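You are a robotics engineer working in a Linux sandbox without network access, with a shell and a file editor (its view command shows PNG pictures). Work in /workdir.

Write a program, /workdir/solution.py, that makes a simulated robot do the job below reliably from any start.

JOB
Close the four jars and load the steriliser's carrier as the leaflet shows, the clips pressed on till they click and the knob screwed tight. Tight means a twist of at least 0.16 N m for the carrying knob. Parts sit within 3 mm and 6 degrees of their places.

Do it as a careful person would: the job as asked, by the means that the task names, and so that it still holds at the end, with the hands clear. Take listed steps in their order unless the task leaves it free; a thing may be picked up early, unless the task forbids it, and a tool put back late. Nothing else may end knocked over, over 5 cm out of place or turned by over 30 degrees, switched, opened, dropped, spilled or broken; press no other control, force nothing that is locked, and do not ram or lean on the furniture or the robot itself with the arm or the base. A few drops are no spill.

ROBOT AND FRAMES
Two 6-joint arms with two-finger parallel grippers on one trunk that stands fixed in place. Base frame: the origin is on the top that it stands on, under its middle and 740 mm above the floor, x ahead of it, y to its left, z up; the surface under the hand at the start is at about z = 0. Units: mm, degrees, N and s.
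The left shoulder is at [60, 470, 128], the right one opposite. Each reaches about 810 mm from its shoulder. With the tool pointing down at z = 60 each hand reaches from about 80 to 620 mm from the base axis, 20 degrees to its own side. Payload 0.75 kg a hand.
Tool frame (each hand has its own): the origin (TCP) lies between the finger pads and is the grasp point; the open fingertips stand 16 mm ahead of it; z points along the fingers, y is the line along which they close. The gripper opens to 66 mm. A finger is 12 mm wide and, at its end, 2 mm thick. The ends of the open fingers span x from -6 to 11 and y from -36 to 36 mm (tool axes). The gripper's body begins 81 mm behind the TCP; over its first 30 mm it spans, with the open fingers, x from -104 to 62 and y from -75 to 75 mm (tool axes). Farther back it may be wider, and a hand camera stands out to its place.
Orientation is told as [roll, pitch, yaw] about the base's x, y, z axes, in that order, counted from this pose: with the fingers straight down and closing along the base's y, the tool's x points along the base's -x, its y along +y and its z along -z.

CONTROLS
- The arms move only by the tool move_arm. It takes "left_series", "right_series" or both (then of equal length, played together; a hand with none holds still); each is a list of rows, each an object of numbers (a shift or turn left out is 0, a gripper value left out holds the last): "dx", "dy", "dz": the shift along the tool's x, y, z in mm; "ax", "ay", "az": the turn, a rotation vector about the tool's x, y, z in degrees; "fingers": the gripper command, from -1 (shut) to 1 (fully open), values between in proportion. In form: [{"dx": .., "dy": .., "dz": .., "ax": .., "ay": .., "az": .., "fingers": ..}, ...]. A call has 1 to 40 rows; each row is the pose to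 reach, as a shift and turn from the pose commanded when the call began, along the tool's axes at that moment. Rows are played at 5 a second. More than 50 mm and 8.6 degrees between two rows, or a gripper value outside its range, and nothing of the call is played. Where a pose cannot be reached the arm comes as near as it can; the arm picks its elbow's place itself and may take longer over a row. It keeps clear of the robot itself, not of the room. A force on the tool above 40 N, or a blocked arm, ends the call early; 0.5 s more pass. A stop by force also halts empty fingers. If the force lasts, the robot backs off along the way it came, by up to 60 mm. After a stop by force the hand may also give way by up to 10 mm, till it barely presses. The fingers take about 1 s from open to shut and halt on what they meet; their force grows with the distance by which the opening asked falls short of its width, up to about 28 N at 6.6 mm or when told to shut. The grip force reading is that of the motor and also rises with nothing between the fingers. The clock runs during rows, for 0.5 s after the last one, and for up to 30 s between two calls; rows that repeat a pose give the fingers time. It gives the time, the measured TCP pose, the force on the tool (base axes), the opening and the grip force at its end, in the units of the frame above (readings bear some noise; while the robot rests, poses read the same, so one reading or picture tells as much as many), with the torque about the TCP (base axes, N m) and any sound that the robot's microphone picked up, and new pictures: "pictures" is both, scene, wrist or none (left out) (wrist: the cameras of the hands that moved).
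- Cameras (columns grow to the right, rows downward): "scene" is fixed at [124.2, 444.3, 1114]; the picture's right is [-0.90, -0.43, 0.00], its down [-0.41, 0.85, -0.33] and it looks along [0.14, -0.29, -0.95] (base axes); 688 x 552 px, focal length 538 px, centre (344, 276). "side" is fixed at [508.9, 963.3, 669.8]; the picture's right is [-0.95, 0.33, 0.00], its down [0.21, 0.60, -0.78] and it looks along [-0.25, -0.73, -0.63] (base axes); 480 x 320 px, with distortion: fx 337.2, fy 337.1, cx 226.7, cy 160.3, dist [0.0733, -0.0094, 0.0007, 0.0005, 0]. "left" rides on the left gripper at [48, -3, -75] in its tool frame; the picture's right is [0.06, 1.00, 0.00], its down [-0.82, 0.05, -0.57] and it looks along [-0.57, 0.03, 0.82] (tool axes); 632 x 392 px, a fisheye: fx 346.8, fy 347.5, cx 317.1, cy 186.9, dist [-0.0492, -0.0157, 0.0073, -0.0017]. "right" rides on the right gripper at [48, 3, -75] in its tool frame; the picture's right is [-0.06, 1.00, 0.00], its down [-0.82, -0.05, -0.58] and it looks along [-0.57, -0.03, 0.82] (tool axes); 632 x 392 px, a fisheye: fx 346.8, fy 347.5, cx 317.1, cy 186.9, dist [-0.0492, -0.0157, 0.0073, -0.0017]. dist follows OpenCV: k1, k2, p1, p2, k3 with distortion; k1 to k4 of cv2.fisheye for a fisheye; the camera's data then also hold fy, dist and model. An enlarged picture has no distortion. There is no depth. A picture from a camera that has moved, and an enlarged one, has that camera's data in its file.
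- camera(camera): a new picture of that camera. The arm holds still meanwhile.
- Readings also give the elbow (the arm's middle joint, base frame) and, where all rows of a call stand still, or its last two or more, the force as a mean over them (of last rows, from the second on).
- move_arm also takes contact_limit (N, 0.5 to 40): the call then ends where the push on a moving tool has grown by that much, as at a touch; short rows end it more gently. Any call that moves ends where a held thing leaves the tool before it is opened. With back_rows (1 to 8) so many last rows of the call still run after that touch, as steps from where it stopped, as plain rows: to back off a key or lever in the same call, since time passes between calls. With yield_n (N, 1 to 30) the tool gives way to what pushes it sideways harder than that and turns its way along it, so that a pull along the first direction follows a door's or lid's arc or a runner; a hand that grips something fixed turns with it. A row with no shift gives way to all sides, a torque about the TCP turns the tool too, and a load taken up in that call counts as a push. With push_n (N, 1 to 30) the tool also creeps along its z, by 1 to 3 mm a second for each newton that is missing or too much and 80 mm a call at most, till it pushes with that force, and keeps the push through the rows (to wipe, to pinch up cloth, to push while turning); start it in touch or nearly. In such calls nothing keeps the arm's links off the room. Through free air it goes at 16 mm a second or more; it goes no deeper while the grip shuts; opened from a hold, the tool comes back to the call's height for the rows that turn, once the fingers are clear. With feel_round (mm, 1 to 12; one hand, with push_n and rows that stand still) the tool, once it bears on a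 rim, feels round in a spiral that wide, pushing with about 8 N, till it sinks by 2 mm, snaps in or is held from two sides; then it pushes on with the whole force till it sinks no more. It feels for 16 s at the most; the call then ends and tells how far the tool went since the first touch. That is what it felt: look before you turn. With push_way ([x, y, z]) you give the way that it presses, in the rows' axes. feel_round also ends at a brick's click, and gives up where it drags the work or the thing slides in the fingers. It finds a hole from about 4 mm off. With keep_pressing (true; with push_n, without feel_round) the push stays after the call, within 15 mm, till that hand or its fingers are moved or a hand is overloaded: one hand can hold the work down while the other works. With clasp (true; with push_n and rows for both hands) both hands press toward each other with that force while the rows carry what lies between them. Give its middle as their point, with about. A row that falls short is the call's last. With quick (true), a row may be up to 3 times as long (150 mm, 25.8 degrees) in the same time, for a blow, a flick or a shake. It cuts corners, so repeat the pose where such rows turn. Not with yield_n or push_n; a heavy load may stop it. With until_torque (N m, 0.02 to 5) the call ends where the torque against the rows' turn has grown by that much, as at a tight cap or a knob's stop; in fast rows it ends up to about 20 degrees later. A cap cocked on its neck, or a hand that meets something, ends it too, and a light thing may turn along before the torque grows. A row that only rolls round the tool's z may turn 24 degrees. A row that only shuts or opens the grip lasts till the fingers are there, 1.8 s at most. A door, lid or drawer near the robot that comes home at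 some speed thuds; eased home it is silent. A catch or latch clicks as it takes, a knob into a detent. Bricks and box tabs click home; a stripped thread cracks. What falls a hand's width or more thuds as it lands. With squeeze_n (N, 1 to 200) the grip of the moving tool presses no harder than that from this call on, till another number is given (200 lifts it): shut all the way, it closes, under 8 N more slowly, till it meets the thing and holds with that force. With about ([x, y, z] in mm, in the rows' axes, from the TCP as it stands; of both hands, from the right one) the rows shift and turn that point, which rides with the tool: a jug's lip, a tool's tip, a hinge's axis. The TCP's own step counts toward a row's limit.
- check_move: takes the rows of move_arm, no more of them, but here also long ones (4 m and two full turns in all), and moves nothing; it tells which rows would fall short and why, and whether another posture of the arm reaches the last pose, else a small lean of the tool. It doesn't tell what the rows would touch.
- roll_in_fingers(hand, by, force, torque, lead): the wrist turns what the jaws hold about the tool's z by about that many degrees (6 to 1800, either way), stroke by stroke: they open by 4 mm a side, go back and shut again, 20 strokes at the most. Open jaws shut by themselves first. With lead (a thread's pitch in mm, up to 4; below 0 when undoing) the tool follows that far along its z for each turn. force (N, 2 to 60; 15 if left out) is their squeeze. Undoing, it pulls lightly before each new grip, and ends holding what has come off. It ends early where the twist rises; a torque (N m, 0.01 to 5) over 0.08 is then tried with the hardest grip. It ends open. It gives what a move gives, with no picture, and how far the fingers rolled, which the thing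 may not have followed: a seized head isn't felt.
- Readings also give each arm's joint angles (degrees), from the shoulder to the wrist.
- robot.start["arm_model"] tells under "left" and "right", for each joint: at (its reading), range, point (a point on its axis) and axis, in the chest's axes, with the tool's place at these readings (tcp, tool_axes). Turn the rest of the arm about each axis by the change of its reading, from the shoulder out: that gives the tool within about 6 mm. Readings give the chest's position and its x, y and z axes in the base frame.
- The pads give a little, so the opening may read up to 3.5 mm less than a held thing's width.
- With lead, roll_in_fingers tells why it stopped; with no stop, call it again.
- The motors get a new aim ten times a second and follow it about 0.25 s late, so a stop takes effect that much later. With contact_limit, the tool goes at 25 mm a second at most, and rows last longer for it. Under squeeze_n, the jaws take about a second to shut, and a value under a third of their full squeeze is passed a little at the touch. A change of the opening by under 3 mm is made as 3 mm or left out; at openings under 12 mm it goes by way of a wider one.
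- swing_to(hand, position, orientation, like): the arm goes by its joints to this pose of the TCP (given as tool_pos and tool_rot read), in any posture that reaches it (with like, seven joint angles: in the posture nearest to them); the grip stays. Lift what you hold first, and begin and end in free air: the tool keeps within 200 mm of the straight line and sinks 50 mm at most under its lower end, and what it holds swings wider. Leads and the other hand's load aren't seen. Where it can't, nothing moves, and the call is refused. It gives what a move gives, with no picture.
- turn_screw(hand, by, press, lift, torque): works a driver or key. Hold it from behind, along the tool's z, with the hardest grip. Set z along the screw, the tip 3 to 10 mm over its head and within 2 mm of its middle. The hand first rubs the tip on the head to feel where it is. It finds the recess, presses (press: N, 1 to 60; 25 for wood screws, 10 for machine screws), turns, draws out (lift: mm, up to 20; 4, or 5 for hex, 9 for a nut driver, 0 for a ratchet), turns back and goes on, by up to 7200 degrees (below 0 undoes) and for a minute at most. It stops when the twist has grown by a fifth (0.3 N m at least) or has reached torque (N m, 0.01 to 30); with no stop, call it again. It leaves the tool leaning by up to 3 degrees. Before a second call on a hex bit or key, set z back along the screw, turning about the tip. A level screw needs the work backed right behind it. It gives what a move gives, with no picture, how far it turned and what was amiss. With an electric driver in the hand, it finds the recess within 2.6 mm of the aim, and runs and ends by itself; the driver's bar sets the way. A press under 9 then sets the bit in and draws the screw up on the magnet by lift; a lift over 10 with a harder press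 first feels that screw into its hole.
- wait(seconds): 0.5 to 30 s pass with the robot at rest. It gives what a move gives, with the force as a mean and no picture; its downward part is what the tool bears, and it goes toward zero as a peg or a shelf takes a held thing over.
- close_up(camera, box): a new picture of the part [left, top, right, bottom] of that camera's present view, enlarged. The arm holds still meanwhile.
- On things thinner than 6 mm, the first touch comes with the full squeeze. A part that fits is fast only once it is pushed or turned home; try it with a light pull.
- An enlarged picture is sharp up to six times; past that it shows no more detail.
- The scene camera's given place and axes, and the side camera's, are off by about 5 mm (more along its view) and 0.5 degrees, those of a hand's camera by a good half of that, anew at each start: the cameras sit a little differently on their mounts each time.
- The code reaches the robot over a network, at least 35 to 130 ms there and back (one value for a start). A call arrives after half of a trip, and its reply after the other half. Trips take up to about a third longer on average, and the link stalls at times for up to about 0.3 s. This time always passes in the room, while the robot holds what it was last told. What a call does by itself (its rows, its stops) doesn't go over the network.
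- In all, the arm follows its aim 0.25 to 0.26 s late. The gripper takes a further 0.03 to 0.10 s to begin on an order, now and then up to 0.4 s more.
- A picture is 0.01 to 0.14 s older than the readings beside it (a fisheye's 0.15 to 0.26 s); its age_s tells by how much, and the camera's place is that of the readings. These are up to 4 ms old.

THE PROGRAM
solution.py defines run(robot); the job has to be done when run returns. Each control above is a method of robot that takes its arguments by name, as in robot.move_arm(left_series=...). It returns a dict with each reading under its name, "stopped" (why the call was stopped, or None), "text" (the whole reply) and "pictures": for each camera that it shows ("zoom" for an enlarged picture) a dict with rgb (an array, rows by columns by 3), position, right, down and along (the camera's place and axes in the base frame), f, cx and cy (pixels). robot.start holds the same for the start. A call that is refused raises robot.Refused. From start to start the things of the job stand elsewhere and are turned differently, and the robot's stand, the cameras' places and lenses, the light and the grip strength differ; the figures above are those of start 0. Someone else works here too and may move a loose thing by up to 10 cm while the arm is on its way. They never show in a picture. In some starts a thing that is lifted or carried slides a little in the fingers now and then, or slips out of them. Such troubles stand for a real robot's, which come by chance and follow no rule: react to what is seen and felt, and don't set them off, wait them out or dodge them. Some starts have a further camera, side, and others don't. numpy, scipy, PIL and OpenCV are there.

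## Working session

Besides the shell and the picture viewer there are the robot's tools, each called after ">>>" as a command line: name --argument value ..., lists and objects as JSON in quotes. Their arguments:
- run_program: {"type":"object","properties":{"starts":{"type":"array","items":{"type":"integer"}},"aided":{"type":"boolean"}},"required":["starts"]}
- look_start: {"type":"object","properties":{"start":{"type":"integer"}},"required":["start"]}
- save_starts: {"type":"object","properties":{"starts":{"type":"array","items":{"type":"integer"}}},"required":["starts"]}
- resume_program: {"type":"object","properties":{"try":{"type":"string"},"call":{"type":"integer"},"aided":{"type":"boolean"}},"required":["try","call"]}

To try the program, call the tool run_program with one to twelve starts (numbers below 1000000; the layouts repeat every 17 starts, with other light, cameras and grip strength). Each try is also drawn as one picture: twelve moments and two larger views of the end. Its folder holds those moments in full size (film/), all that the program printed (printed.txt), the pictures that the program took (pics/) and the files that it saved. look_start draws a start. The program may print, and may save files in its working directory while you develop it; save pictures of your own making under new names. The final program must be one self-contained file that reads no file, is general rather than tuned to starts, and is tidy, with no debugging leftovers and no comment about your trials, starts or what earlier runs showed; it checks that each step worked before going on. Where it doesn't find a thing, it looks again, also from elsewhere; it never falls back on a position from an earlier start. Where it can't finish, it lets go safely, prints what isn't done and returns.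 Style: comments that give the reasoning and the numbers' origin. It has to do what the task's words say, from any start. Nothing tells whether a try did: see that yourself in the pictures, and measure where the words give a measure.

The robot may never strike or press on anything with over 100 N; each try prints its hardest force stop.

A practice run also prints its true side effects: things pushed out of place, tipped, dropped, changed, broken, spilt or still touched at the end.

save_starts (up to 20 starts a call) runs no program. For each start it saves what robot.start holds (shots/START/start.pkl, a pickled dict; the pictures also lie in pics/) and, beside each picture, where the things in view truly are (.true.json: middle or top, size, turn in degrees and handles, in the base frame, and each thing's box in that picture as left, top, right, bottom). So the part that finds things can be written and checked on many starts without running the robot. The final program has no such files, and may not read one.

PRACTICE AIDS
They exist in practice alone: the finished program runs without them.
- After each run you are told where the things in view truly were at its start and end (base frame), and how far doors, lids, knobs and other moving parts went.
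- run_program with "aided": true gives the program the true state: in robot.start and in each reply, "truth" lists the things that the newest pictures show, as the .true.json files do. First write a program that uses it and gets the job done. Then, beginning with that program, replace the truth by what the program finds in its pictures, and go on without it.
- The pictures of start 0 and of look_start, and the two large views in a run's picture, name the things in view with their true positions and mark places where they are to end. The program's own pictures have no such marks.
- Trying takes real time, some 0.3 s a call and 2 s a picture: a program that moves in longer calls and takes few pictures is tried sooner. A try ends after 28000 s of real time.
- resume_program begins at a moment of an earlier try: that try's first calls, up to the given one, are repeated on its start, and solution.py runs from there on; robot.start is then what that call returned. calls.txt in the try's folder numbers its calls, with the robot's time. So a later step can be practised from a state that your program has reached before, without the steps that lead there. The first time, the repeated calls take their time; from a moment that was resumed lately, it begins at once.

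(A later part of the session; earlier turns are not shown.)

```bash
cd /workdir && cat src/a_geometry.py src/b_camera.py src/c_arm.py
```

```text
"""Close four preserving jars and load the steriliser's carrier.

Units are mm, degrees and N. A pose is a 4 x 4 matrix; most helpers also take stacks of poses.
The world frame is the robot's base frame, with z = 0 on the table.
"""
import contextlib
import copy
import functools
import itertools

import cv2
import numpy as np
from scipy import ndimage, optimize
from scipy.spatial.transform import Rotation


class Trouble(Exception):
    """A step did not go as planned; the caller looks again and retries."""


class Hopeless(Exception):
    """Trying again would not help."""


class Lost(Trouble):
    """A thing is not where it was thought to be."""

    def __init__(self, thing, how="is not where it was"):
        super().__init__(f"the {thing.kind.name} {how}")
        self.thing = thing


# ---------------------------------------------------------------------------------------------
# Geometry
# ---------------------------------------------------------------------------------------------

UP = np.array([0.0, 0.0, 1.0])


def turn(axis, angle):
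    """The pose that turns about the axis 'x', 'y' or 'z'."""
    angle = np.radians(angle)
    i, j = {"x": (1, 2), "y": (2, 0), "z": (0, 1)}[axis]
    pose = np.tile(np.eye(4), np.shape(angle) + (1, 1))
    pose[..., i, i] = pose[..., j, j] = np.cos(angle)
    pose[..., j, i] = np.sin(angle)
    pose[..., i, j] = -np.sin(angle)
    return pose


def shift(x=0.0, y=0.0, z=0.0):
    offset = np.stack(np.broadcast_arrays(x, y, z), -1)
    pose = np.tile(np.eye(4), offset.shape[:-1] + (1, 1))
    pose[..., :3, 3] = offset
    return pose


def to_pose(six):
    """The pose of a shift and a rotation vector, six numbers in all."""
    six = np.asarray(six, float)
    pose = shift(six[..., 0], six[..., 1], six[..., 2])
    turns = Rotation.from_rotvec(np.radians(six[..., 3:]).reshape(-1, 3)).as_matrix()
    pose[..., :3, :3] = turns.reshape(six.shape[:-1] + (3, 3))
    return pose


def to_six(pose):
    turns = Rotation.from_matrix(pose[..., :3, :3].reshape(-1, 3, 3)).as_rotvec(degrees=True)
    return np.concatenate([pose[..., :3, 3], turns.reshape(pose.shape[:-2] + (3,))], -1)


def inverse(pose):
    return np.linalg.inv(pose)


def apply(pose, points):
    """Points (n x 3) carried by a pose, or by each pose of a stack."""
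    return np.asarray(points, float) @ np.swapaxes(pose[..., :3, :3], -1, -2) + pose[..., None, :3, 3]


def nudge(pose, six):
    """The pose shifted along, and turned in place about, the axes of its parent frame."""
    step = to_pose(six)
    moved = step @ pose
    moved[..., :3, 3] = pose[..., :3, 3] + step[..., :3, 3]
    return moved


def gap(pose, start):
    """The six numbers with which nudge() takes start to pose."""
    step = pose @ inverse(start)
    step[..., :3, 3] = pose[..., :3, 3] - start[..., :3, 3]
    return to_six(step)


def length(vectors):
    return np.linalg.norm(vectors, axis=-1)


def unit(vectors):
    return vectors / (length(vectors)[..., None] + 1e-12)


def wrap(angle, period=360.0):
    return (angle + period / 2) % period - period / 2


def bearing(vector):
    return np.degrees(np.arctan2(vector[..., 1], vector[..., 0]))


def lean(pose):
    """The angle between a pose's z axis and the vertical."""
    return np.degrees(np.arccos(np.clip(pose[..., 2, 2], -1, 1)))


def grid(*axes):
    """All combinations of the given values, one in each row."""
    return np.stack(np.meshgrid(*axes, indexing="ij"), -1).reshape(-1, len(axes)).astype(float)


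# ---------------------------------------------------------------------------------------------
# Cameras
# ---------------------------------------------------------------------------------------------

class View:
    """One picture with its lens and its pose (x right, y down, z along the view)."""

    def __init__(self, picture):
        self.rgb = np.ascontiguousarray(picture["rgb"])
        self.pose = shift(*picture["position"])
        axes = np.transpose([picture["right"], picture["down"], picture["along"]])
        self.pose[:3, :3] = Rotation.from_matrix(axes).as_matrix()
        self.focal = np.array([picture["f"], picture.get("fy", picture["f"])], float)
        self.centre = np.array([picture["cx"], picture["cy"]], float)
        self.fisheye = picture["dist"] if picture.get("model") == "fisheye" else None
        self.hidden = np.zeros(self.rgb.shape[:2], bool)    # pixels that show the robot itself
        self.layers = {}

    def layer(self, name, make):
        """An image worked out from the picture, made only once."""
        if name not in self.layers:
            self.layers[name] = make()
        return self.layers[name]

    @property
    def colours(self):
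        return self.layer("colours", lambda: self.rgb.astype(np.float32))

    @property
    def eye(self):
        return self.pose[:3, 3]

    @property
    def size(self):
        return np.array(self.rgb.shape[1::-1])

    def at(self, pose):
        """The same picture, taken to have been shot from another pose."""
        other = copy.copy(self)
        other.pose, other.layers = pose, dict(self.layers)
        return other

    def scale(self, pose):
        """Pixels per mm at this place."""
        return self.focal[0] / length(pose[:3, 3] - self.eye)

    def bend(self, angle):
        """The fisheye's radius, in focal lengths, for a ray at this angle (radians)."""
        return angle * np.polyval([*self.fisheye[::-1], 1.0], angle * angle)

    def pixels(self, points):
        local = (np.asarray(points, float) - self.eye) @ self.pose[:3, :3]
        if self.fisheye is None:
            flat = local[..., :2] / np.maximum(local[..., 2:], 1e-3)
        else:
            # The lens polynomial holds only a little beyond the picture's corners (1.15 rad).
            angle = np.arctan2(length(local[..., :2]), local[..., 2])
            radius = np.where(angle < 1.3, self.bend(angle), angle)
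            flat = unit(local[..., :2]) * radius[..., None]
        return flat * self.focal + self.centre

    def shows(self, pixels, border=3):
        """Which pixels lie in the picture and not on the robot."""
        inside = np.all((pixels >= border) & (pixels < self.size - 1 - border), -1)
        return inside & ~self.sample(self.hidden, pixels)

    def sample(self, image, pixels):
        cells = np.clip(np.rint(pixels), 0, self.size - 1).astype(int)
        return image[cells[..., 1], cells[..., 0]]

    def hide(self, points, margin):
        """Mark the convex hull of these points, widened by margin pixels, as robot."""
        hull = cv2.convexHull(np.clip(self.pixels(points), -2e4, 2e4).astype(np.int32))
        mask = self.hidden.astype(np.uint8)
        cv2.fillConvexPoly(mask, hull, 1)
        cv2.polylines(mask, [hull], True, 1, max(1, int(2 * margin)))
        self.hidden = mask > 0

    def box_round(self, points, margin, aspect):
        """A close-up box of this width-to-height ratio that holds the points, as far as it can."""
        pixels = np.clip(self.pixels(points), 0, self.size)
        low, high = pixels.min(0) - margin, pixels.max(0) + margin
        # Enlarging more than six times shows no more detail.
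        width = max(high[0] - low[0], (high[1] - low[1]) * aspect, self.size[0] / 6)
        span = np.minimum([width, width / aspect], self.size)
        low = np.clip((low + high - span) / 2, 0, self.size - span)
        return [int(v) for v in (*low, *(low + span))]


# ---------------------------------------------------------------------------------------------
# Arms
# ---------------------------------------------------------------------------------------------

# Link lengths and joint ranges as robot.start["arm_model"] gives them. Joints are counted here so
# that both arms share one chain; MIRROR turns them into the left arm's readings.
SHOULDERS = {"left": shift(60, 470, 128), "right": shift(60, -470, 128)}
MIRROR = {"left": np.array([-1, 1, 1, -1, 1, -1]), "right": np.ones(6)}
ELBOW_OFFSET, UPPER_ARM, FOREARM, HAND_LENGTH = 59.55, 300.0, 300.0, 200.0
ELBOW_CRANK = np.degrees(np.arctan2(ELBOW_OFFSET, UPPER_ARM))      # the elbow's reading with the arm straight
FINGERS_DOWN = turn("y", 180)       # the tool pose that reads as roll = pitch = yaw = 0
FULL_OPENING = 66.0

# The joints are kept some degrees inside their ranges, which leaves room for the lead of the aim.
# The elbow is also kept from stretching out and the wrist from straightening, where a small move
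# of the tool takes a large one of the joints.
JOINT_LOW = np.array([-165, -95, 26, -160, 14, -166])
JOINT_HIGH = np.array([165, 64, 168, 160, 120, 166])

STIFFNESS = np.array([1.5, 4.6, 4.2, 1.5, 3.0, 1.5])    # N m per degree, from pressing on the table

# Rough link masses (kg). They only give the shape of the gravity load; its effect is learnt.
UPPER_ARM_MASS, FOREARM_MASS, HAND_MASS = 0.8, 0.95, 1.1
MOST_LOAD = 12.0    # N m of these; with 0.8 more the shoulder's motor no longer raises a jar


def chain(joints):
    """The poses of the upper arm, forearm and tool, seen from the shoulder."""
    q = np.moveaxis(np.asarray(joints, float), -1, 0)
    upper = turn("z", q[0]) @ turn("y", q[1])
    fore = upper @ shift(ELBOW_OFFSET, 0, UPPER_ARM) @ turn("y", q[2] - 90)
    wrist = fore @ shift(FOREARM) @ turn("x", q[3]) @ turn("y", q[4]) @ turn("x", q[5])
    return upper, fore, wrist @ shift(HAND_LENGTH) @ turn("y", 90)


def solve_chain(tool):
    """The joints, elbow up and wrist bent down, for tool poses seen from the shoulder.

    Out of reach the elbow comes out straight, which JOINT_LOW rules out.
    """
    wrist = tool[..., :3, 3] - HAND_LENGTH * tool[..., :3, 2]
    upper = np.hypot(ELBOW_OFFSET, UPPER_ARM)
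    bend = np.arccos(np.clip((length(wrist) ** 2 - upper ** 2 - FOREARM ** 2) / (2 * upper * FOREARM), -1, 1))
    rise = (np.arctan2(length(wrist[..., :2]), wrist[..., 2])
            - np.arctan2(FOREARM * np.sin(bend), upper + FOREARM * np.cos(bend)))
    waist, shoulder, elbow = bearing(wrist), np.degrees(rise) - ELBOW_CRANK, np.degrees(bend) + ELBOW_CRANK
    rest = turn("y", 90 - shoulder - elbow) @ turn("z", -waist) @ tool @ turn("y", -90)
    hand = np.degrees([np.arctan2(rest[..., 1, 0], -rest[..., 2, 0]),
                       np.arccos(np.clip(rest[..., 0, 0], -1, 1)),
                       np.arctan2(rest[..., 0, 1], rest[..., 0, 2])])
    return np.stack([waist, shoulder, elbow, *hand], -1)


def gravity_load(joints):
    """The torque (N m) that the arm's own weight puts on each joint."""
    upper, fore, tool = chain(joints)
    elbow, wrist = fore[..., :3, 3], tool[..., :3, 3] - HAND_LENGTH * tool[..., :3, 2]
    hand = wrist + 0.42 * HAND_LENGTH * tool[..., :3, 2]
    forearm = 0.4 * elbow + 0.6 * wrist
    on_wrist = HAND_MASS * (hand - wrist)
    on_elbow = HAND_MASS * (hand - elbow) + FOREARM_MASS * (forearm - elbow)
    on_shoulder = HAND_MASS * hand + FOREARM_MASS * forearm + UPPER_ARM_MASS * 0.7 * elbow
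    pitch_axis = (fore @ turn("x", np.asarray(joints)[..., 3]))[..., :3, 1]
    levers = [(on_shoulder, upper[..., :3, 1]), (on_elbow, upper[..., :3, 1]),
              (on_wrist, fore[..., :3, 0]), (on_wrist, pitch_axis)]
    loads = [np.sum(np.cross(lever, [0, 0, -9.81e-3]) * axis, -1) for lever, axis in levers]
    return np.stack([0 * loads[0], *loads, 0 * loads[0]], -1)


def jacobian(joints):
    """The tool's shift and turn (rows) for one degree of each joint (columns)."""
    return gap(chain(joints + 0.01 * np.eye(6))[2], chain(joints)[2]).T / 0.01


def resample(path, pace, gentle=False):
    """A path of joints in even steps of the tool, with short ones at its ends if gentle."""
    tools = chain(path)[2]
    steps = gap(tools[1:], tools[:-1])
    # A row may be 50 mm or 8.6 degrees long, so a degree counts for 5.8 mm. The drag of a nearly
    # straight elbow reads as a large force on the tool, so there its degrees count for much more.
    bend = np.radians(np.clip((path[1:, 2] + path[:-1, 2]) / 2 - ELBOW_CRANK, 12, 90))
    # A shoulder that is close to its limit rises only slowly.
    strain = np.clip(gravity_load(path[1:])[:, 1] - MOST_LOAD + 2.5, 0, 3.5)
    sizes = [length(steps[:, :3]), 5.8 * length(steps[:, 3:]), 2.5 * np.abs(np.diff(path[:, 2])) / np.sin(bend) ** 2,
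             -13 * strain * np.diff(path[:, 1])]
    way = np.cumsum([0, *np.max(sizes, 0) + 1e-6])
    ends = [0.2, 0.55] if gentle and way[-1] > 3 * pace else []
    marks = np.cumsum([0, *ends, *np.ones(int(way[-1] / pace - 2 * sum(ends)) + 1), *ends[::-1]])
    return np.transpose([np.interp(marks / marks[-1], way / way[-1], joint) for joint in path.T])


class Lead:
    """How far each joint's aim must lie beyond the place where the joint is to come to rest.

    A soft joint hangs under its load and stops short by its friction, which grows with the load
    and depends on the side that it comes from. A Kalman filter learns these three parts, and a
    fourth that holds only nearby, from every free move.
    """

    # Rows that are repeated scatter by this much at the tool (mm and degrees).
    SCATTER = np.array([0.8, 0.8, 1.4, 0.2, 0.2, 0.15])

    def __init__(self):
        # First guesses, from stepping each joint to and fro.
        self.weights = grid([0], [0.15] * 6, [0], [0])
        self.weights[1:3] = [-0.1, 0.3, 0.04, 0], [-0.09, 0.15, 0.04, 0]
        self.weights[3:5, 0] = -0.45, -0.25
        self.doubt = np.diag(np.tile([0.08, 0.12, 0.04, 0.1], 6) ** 2)

    @staticmethod
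    def terms(joints, sides):
        load = gravity_load(joints)
        return np.stack([load, sides, sides * np.abs(load), np.ones_like(load)], -1)

    def expect(self, joints, sides):
        return np.sum(self.terms(joints, sides) * self.weights, -1)

    def learn(self, joints, sides, lead, travel, scatter=1.0):
        drift = min(0.01 + 0.003 * travel, 0.08)
        self.doubt += np.diag(np.tile([0, drift / 5, 0, drift], 6) ** 2)
        moved = sides != 0
        terms = (np.eye(6)[:, :, None] * self.terms(joints, sides)).reshape(6, 24)[moved]
        scatter = (np.linalg.pinv(jacobian(joints)) * self.SCATTER * scatter)[moved]
        noise = scatter @ scatter.T + 0.03 ** 2 * np.eye(len(scatter))
        gain = self.doubt @ terms.T @ np.linalg.inv(terms @ self.doubt @ terms.T + noise)
        self.weights += (gain @ (lead[moved] - terms @ self.weights.ravel())).reshape(6, 4)
        self.doubt -= gain @ terms @ self.doubt


class Arm:
    """One arm with its hand camera. Joints are always those that the motors read."""

    # The readings' error, found by calibration: an offset and a flex under load (degrees per N m)
    # for each joint, then shift and turn of the shoulder and of the camera on the hand.
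    OFFSET, FLEX, BASE, MOUNT = slice(0, 6), slice(6, 12), slice(12, 18), slice(18, 24)
    # What this make of arm has in common, and how far one arm may differ from that.
    USUAL = np.array([0, -0.1, 0.25, 0, 0, 0, 0, 0, -0.06, -0.08, -0.02, 0, *[0] * 12])
    SPREAD = np.array([1, 0.6, 0.6, 3, 3, 3, 0.01, 0.03, 0.07, 0.07, 0.07, 0.01,
                       10, 10, 2, 0.3, 0.3, 0.3, 3, 3, 3, 0.35, 0.35, 0.35])

    def __init__(self, robot, side):
        self.robot, self.side = robot, side
        self.lens = View(robot.start["pictures"][side])
        self.mount = inverse(self.read_pose(robot.start)) @ self.lens.pose
        self.errors = self.USUAL.copy()
        self.lead = Lead()
        self.aim = None         # the commanded joints; None while they are not known
        self.goal = None        # the joints at which it was last to settle
        self.sides = None       # and the sense in which each of them came there
        self.heard = ""         # the sounds during its moves
        self.barred = []        # postures at which it has stopped short of its own body
        self.take(robot.start)

    # ----- where the arm is

    def read_pose(self, reply):
        pose = shift(*reply[self.side + "_tool_pos"])
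        pose[:3, :3] = Rotation.from_euler("xyz", reply[self.side + "_tool_rot"], degrees=True).as_matrix()
        return pose @ FINGERS_DOWN

    def read_joints(self, pose):
        return solve_chain(inverse(SHOULDERS[self.side]) @ pose)

    def take(self, reply):
        self.reply = reply
        self.joints = self.read_joints(self.read_pose(reply))
        self.opening = reply[self.side + "_grip_width"]
        self.heard += reply.get("heard") or ""
        # A row that falls short is not told as a stop, but it ends the call all the same.
        self.stopped = "a row was out of reach" if "out of reach" in reply.get("text", "") else reply.get("stopped")
        if self.stopped and "robot's body" in reply["text"]:
            self.barred.append(self.joints)

    def links(self, joints, errors=None):
        """The true poses of the upper arm, forearm and tool for these joint readings."""
        errors = self.errors if errors is None else errors
        true = joints + errors[..., self.OFFSET] + errors[..., self.FLEX] * gravity_load(joints)
        base = SHOULDERS[self.side] @ to_pose(errors[..., self.BASE])
        return [base @ link for link in chain(true)]

    def tool(self, joints=None):
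        return self.links(self.joints if joints is None else joints)[2]

    def camera(self, joints, errors=None):
        errors = self.errors if errors is None else errors
        return self.links(joints, errors)[2] @ nudge(self.mount, errors[..., self.MOUNT])

    def solve(self, tool):
        """The joint readings at which the tool truly has this pose."""
        base = SHOULDERS[self.side] @ to_pose(self.errors[self.BASE])
        joints = solve_chain(inverse(base) @ tool) - self.errors[self.OFFSET]
        return joints - self.errors[self.FLEX] * gravity_load(joints)

    def allows(self, joints):
        able = np.all((joints >= JOINT_LOW) & (joints <= JOINT_HIGH), -1)
        for posture in self.barred:
            able = able & np.any(np.abs(joints - posture) > [8, 8, 8, 20, 20, 30], -1)
        return able

    def without_fingers(self, view, opening):
        levels = [16, -20, -58]
        spans = np.transpose([*finger_outline(opening, levels), levels])
        corners = np.vstack([grid(span[:2], span[2:4], span[4:]) for span in spans])
        view = view.at(self.camera(self.joints))
        for side in (1, -1):
            view.hide(apply(self.tool(), corners * [1, side, 1]), 0.02 * view.focal[0])
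        return view

    def picture(self, points=None, margin=25):
        """An enlarged picture of these points, or else the whole view, with the fingers masked."""
        self.take(self.robot.wait(seconds=0.5))     # the picture is up to 0.26 s old
        if points is None:
            shot = self.robot.camera(camera=self.side)["pictures"][self.side]
        else:
            box = self.lens.at(self.camera(self.joints)).box_round(points, margin, 1.0)
            shot = self.robot.close_up(camera=self.side, box=box)["pictures"]["zoom"]
        return self.without_fingers(View(shot), self.opening)

    # ----- moving

    def swing(self, aim):
        """Set the joints' aims outright. Rows meet their pose only to about 1 mm; this repeats to 0.3."""
        pose = SHOULDERS[self.side] @ chain(aim)[2]
        angles = Rotation.from_matrix((pose @ FINGERS_DOWN)[:3, :3]).as_euler("xyz", degrees=True)
        like = np.insert(aim * MIRROR[self.side], 2, 0.0)
        try:
            self.take(self.robot.swing_to(hand=self.side, position=pose[:3, 3].tolist(),
                                          orientation=angles.tolist(), like=like.tolist()))
        except self.robot.Refused:
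            if self.aim is None:
                raise Trouble(f"the {self.side} arm cannot take up its aim") from None
            self.send(resample(np.array([self.aim, aim]), 6)[1:])
        self.aim = None if self.stopped else aim
        return self.stopped

    def anchor(self):
        """Make the commanded pose known: rows are relative to it, and a stop changes it."""
        aim = self.joints + self.lead.expect(self.joints, np.zeros(6))
        self.swing(aim)
        self.aim = aim

    def send(self, aims, fingers=None, **options):
        """Play one row for each aim. Tells why the robot stopped early, if it did."""
        tools = chain(np.vstack([self.aim, aims]))[2]
        rows = [dict(zip(("dx", "dy", "dz", "ax", "ay", "az"), row.tolist()))
                for row in to_six(inverse(tools[0]) @ tools[1:])]
        if fingers is not None:
            rows = [dict(row, fingers=fingers) for row in rows]
        try:
            self.take(self.robot.move_arm(**{self.side + "_series": rows}, **options))
        except self.robot.Refused as refusal:
            self.aim = None
            raise Trouble(f"a move of the {self.side} arm was refused: {refusal}") from None
        self.aim = None if self.stopped else aims[-1]
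        return self.stopped

    def follow(self, path, pace=40.0, learn=True, **options):
        """Run along a path of joints, at about pace mm a row, with each joint's lead added."""
        if self.aim is None:
            self.anchor()
        path = resample(np.vstack([self.joints, path]), pace, gentle=True)
        sides = np.zeros_like(path)
        for i in range(1, len(path)):
            # A joint that has next to no way left is not worth turning back.
            needed = np.abs(path[i - 1:] - path[i - 1]).max(0) > 0.05
            sides[i] = np.where(needed, np.sign(path[i] - path[i - 1]), sides[i - 1])
        aims = np.vstack([self.aim, (path + self.lead.expect(path, sides))[1:]])
        # Where a joint turns back its lead jumps, which can make a row too long.
        aims = np.vstack([resample(aims[i:i + 2], 47)[1:] for i in range(len(aims) - 1)] + [aims[-1]])
        # Calls are short enough for their turn to stay under half a circle.
        for part in np.array_split(aims, (len(aims) - 1) // 22 + 1):
            if self.send(part, **options):
                return self.stopped
        if learn:
            # Only a joint that has come a fair way from one side shows its friction.
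            sides = sides[-1] * (np.abs(path[-4:] - path[-1]).max(0) > 0.25)
            self.learn(sides, np.abs(path[-1] - path[0]).sum())
        return None

    def learn(self, sides, travel, scatter=1.0):
        """Learn from the lead that a move has left. Beyond 3.5 degrees it is no friction, but an obstacle."""
        lead = self.aim - self.joints
        if np.abs(lead - self.lead.expect(self.joints, sides)).max() > 1.5: log('SURPRISE',lead-self.lead.expect(self.joints, sides),self.joints)  # DEV
        if np.abs(lead - self.lead.expect(self.joints, sides)).max() > 3.5:
            self.anchor()
            raise Trouble(f"the {self.side} arm is held up")
        self.lead.learn(self.joints, sides, lead, travel, scatter)

    def go(self, path, pace=40.0):
        """Follow a path through free air."""
        stopped = self.follow(path, pace)
        if stopped:
            raise Trouble(f"the {self.side} arm was stopped: {stopped}")

    def line(self, tool):
        """The joints along the straight line from the tool's present pose to this one."""
        start = self.tool()
        return self.solve(nudge(start, np.linspace(0, 1, 9)[1:, None] * gap(tool, start)))

    def settle(self, tool, point, away, within, tries=6):
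        """Bring a point that rides with the tool to its place, coming from the direction away.

        Tiny corrections are lost in the joints' friction, so each try backs every joint off by
        about half a degree and comes in afresh, with the lead learnt from the try before.
        """
        self.goal = self.solve(tool)
        back = self.solve(nudge(tool, [*(7 * away), 0, 0, 0])) - self.goal
        back[[0, 3]] = 0.4, -0.6    # waist and forearm roll, in the senses that cancel at the tool
        back = np.copysign(np.maximum(np.abs(back), 0.4), back)
        for done in range(tries):
            for joints in (self.goal + back, self.goal):
                way = joints - self.joints
                self.sides = np.sign(way)
                self.swing(joints + self.lead.expect(joints, self.sides))
                self.check_free(self.tool(joints), point, 9)
                self.learn(self.sides * (np.abs(way) > 0.2), np.abs(way).sum(), 0.4)
            log('  settle',self.miss(tool, point))  # DEV
            if length(self.miss(tool, point) / within) < 1 + 0.12 * done:
                break

    def check_free(self, tool, point, lag):
        if self.stopped or length(self.miss(tool, point)) > lag:
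            raise Trouble(f"the {self.side} hand has met something")

    def advance(self, tool, catch_up=False):
        """Go on from where the arm has settled. In free air it may also catch up what it lags."""
        start, self.goal = self.joints if catch_up else self.goal, self.solve(tool)
        before = self.lead.expect(start, self.sides)
        self.sides = np.where(np.abs(self.goal - start) > 0.15, np.sign(self.goal - start), self.sides)
        return self.swing(self.aim + self.goal - start + self.lead.expect(self.goal, self.sides) - before)

    def bear_down(self, force):
        """Add this much (N) to the downward push. Only aiming lower would push outward as well."""
        torques = -force * jacobian(self.joints)[2] * np.degrees(1e-3)
        return self.swing(self.aim + torques / STIFFNESS)

    def roll(self, by, pace, **options):
        """Turn the last joint alone, by pace degrees a row."""
        angles = np.linspace(0, by, int(abs(by) / pace) + 2)[1:]
        return self.send(self.aim + angles[:, None] * np.eye(6)[5], **options)

    def miss(self, tool, point):
        """How far a point that rides with the tool is from where this pose would have it."""
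        return (apply(self.tool(), [point]) - apply(tool, [point]))[0]

    def set_fingers(self, opening, squeeze=200):
        for _ in range(2):      # a stop by force halts the fingers too
            if self.aim is None:
                self.anchor()
            if not self.send(np.tile(self.aim, (3, 1)), float(2 * opening / FULL_OPENING - 1), squeeze_n=squeeze):
                break
```

```bash
cd /workdir && grep -h TROUBLE runs/05[0-9]*/out.txt runs/060*/out.txt | sed 's/^\[[0-9]*\] //; s/\[.*//' | sort | uniq -c | sort -rn | head -30; cat runs/055*/printed.txt | sort | uniq -c | sort -rn; ls runs/060_start354/*.snap; grep -E 'PLACED' runs/060_start354/out.txt
```

```text
     14 TROUBLE the lid is not where it was 
     14 TROUBLE the clip sits askew 
     13 TROUBLE the damson jar is not where it was 
     12 TROUBLE the clip is not where it was 
     10 TROUBLE the seal is not where it was 
      6 TROUBLE the left hand has met something 
      6 TROUBLE the left arm was stopped: stopped in row 5 (left hand): the held thing left the tool; the commanded pose is now the measured one 
      5 TROUBLE the bean jar is not where it was 
      4 TROUBLE the mirabelle jar is not where it was 
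      4 TROUBLE the clip hangs askew 
      3 TROUBLE the seal hangs askew 
      3 TROUBLE the left arm was stopped: stopped in row 4 (left hand): the held thing left the tool; the commanded pose is now the measured one 
      3 TROUBLE the cherry jar is not where it was 
      2 TROUBLE the seal is not held as it should be 
      2 TROUBLE the right arm was stopped: a row was out of reach 
      2 TROUBLE the left arm was stopped: stopped in row 7 (left hand): the held thing left the tool; the commanded pose is now the measured one 
      2 TROUBLE the left arm is held up 
      2 TROUBLE the damson jar hangs askew 
      1 TROUBLE the thermometer is not where it was 
      1 TROUBLE the seal lies otherwise than was planned for 
      1 TROUBLE the right camera's views of the carrier do not agree 
      1 TROUBLE the right arm was stopped: stopped in row 7 (right hand): the held thing left the tool; the commanded pose is now the measured one 
      1 TROUBLE the right arm was stopped: stopped in row 3 (right hand): the force on the tool passed its limit at 119 N (the readings are from after the stop); the commanded pose is now the measured one 
      1 TROUBLE the right arm was stopped: stopped in row 11 (right hand): the held thing left the tool; the commanded pose is now the measured one 
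      1 TROUBLE the right arm is held up 
      1 TROUBLE the mirabelle jar hangs askew 
      1 TROUBLE the lid does not lie flat 
      1 TROUBLE the left camera's views of the carrier do not agree 
      1 TROUBLE the left arm was stopped: stopped in row 8 (left hand): the held thing left the tool; the commanded pose is now the measured one 
      1 TROUBLE the left arm was stopped: stopped in row 6 (left hand): the held thing left the tool; the commanded pose is now the measured one 
     11 The jars are closed and the carrier is loaded.
      8 Trouble: the clip sits askew
      4 Trouble: the knob is not where it was
      3 Trouble: the cherry jar is not where it was
      2 Trouble: the left hand has met something
      2 Trouble: the clip hangs askew
      1 Trouble: the seal lies otherwise than was planned for
      1 Trouble: the mirabelle jar is not where it was
      1 Trouble: the mirabelle jar does not go in
      1 Trouble: the lid is not where it was
      1 Trouble: the left camera's views of the carrier do not agree
      1 Trouble: the left arm was stopped: stopped in row 5 (left hand): the held thing left the tool; the commanded pose is now the measured one
      1 Trouble: the left arm was stopped: stopped in row 12 (left hand): the held thing left the tool; the commanded pose is now the measured one
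      1 Trouble: the left arm was stopped: stopped in row 11 (left hand): the held thing left the tool; the commanded pose is now the measured one
      1 Trouble: the left arm was stopped: stopped in row 1 (left hand): the force on the tool passed its limit at 40 N (the readings are from after the stop); the commanded pose is now the measured one
      1 Trouble: the knob lies otherwise than was planned for
      1 Trouble: the knob does not go in
      1 Trouble: the damson jar is not where it was
      1 Trouble: the damson jar hangs askew
      1 Trouble: the clip lies otherwise than was planned for
      1 Trouble: the clip does not snap on
      1 Not done: clip not in place (3); knob not in place (1); thermometer not in place (1); knob not tight
      1 Gave up: the clip hangs askew
runs/060_start354/s0091.snap
runs/060_start354/s0119.snap
runs/060_start354/s0132.snap
runs/060_start354/s0155.snap
runs/060_start354/s0168.snap
runs/060_start354/s0190.snap
runs/060_start354/s0205.snap
runs/060_start354/s0229.snap
runs/060_start354/s0238.snap
runs/060_start354/s0268.snap
runs/060_start354/s0276.snap
runs/060_start354/s0300.snap
runs/060_start354/s0308.snap
runs/060_start354/s0332.snap
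runs/060_start354/s0344.snap
runs/060_start354/s0370.snap
runs/060_start354/s0382.snap
runs/060_start354/s0407.snap
runs/060_start354/s0416.snap
runs/060_start354/s0437.snap
runs/060_start354/s0450.snap
runs/060_start354/s0471.snap
runs/060_start354/s0482.snap
runs/060_start354/s0505.snap
runs/060_start354/s0514.snap
runs/060_start354/s0568.snap
runs/060_start354/s0595.snap
runs/060_start354/s0602.snap
runs/060_start354/s0638.snap
runs/060_start354/s0663.snap
runs/060_start354/s0746.snap
runs/060_start354/s0769.snap
runs/060_start354/s0852.snap
runs/060_start354/s0878.snap
runs/060_start354/s0900.snap
runs/060_start354/s0908.snap
runs/060_start354/s1012.snap
runs/060_start354/s1033.snap
runs/060_start354/s1048.snap
[132] PLACED cherry jar [0.34 0.72 0.8 ] 0.49221356387325876 0.30086498686432295 t 266.1
[168] PLACED mirabelle jar [-0.72 -0.87  0.89] -0.9288175544511432 2.066608305501929 t 310.5
[205] PLACED damson jar [0.46 0.12 0.72] 0.12432595903000276 0.7684434131601114 t 355.4
[238] PLACED bean jar [1.52 0.83 1.05] 0.054833372107879086 0.4914993481732041 t 404.5
[276] PLACED seal [0.   0.   1.07] 0.03897348953819346 0.24724540317933483 t 468.7
[308] PLACED seal [ 0.   -0.    1.32] 0.22444857857138345 2.293422513599996 t 517.4
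[344] PLACED seal [0.   0.   2.69] -0.07293521534697334 1.5187200277434607 t 573.1
[382] PLACED seal [0.   0.   0.81] 0.16477681756620655 0.8285876463038584 t 628.8
[416] PLACED lid [0.41 0.82 1.74] 0.5042291988007719 0.5669868627419955 t 678.6
[450] PLACED lid [-0.68  0.57  1.14] 0.32391799151390366 0.28356415949944414 t 718.9
[482] PLACED lid [-0.71 -0.12  1.54] -0.20081298000437187 0.8246658675116272 t 758.2
[514] PLACED lid [ 0.12 -0.61  1.39] -0.02638932210322764 0.9095951781739802 t 802.6
[595] PLACED clip [0. 0. 0.] 0.0 0.0 t 930.9
[663] PLACED clip [0. 0. 0.] 0.0 0.0 t 1049.1
[769] PLACED clip [0. 0. 0.] 0.0 0.0 t 1216.9
[878] PLACED clip [0. 0. 0.] 0.0 0.0 t 1383.2
[908] PLACED knob [0.  0.  8.5] -8.881784197001252e-16 0.0 t 1430.1
[1048] PLACED thermometer [ 0.75 -0.01 -0.77] -1.7940959714424167 0.3663920156869064 t 1705.0
```

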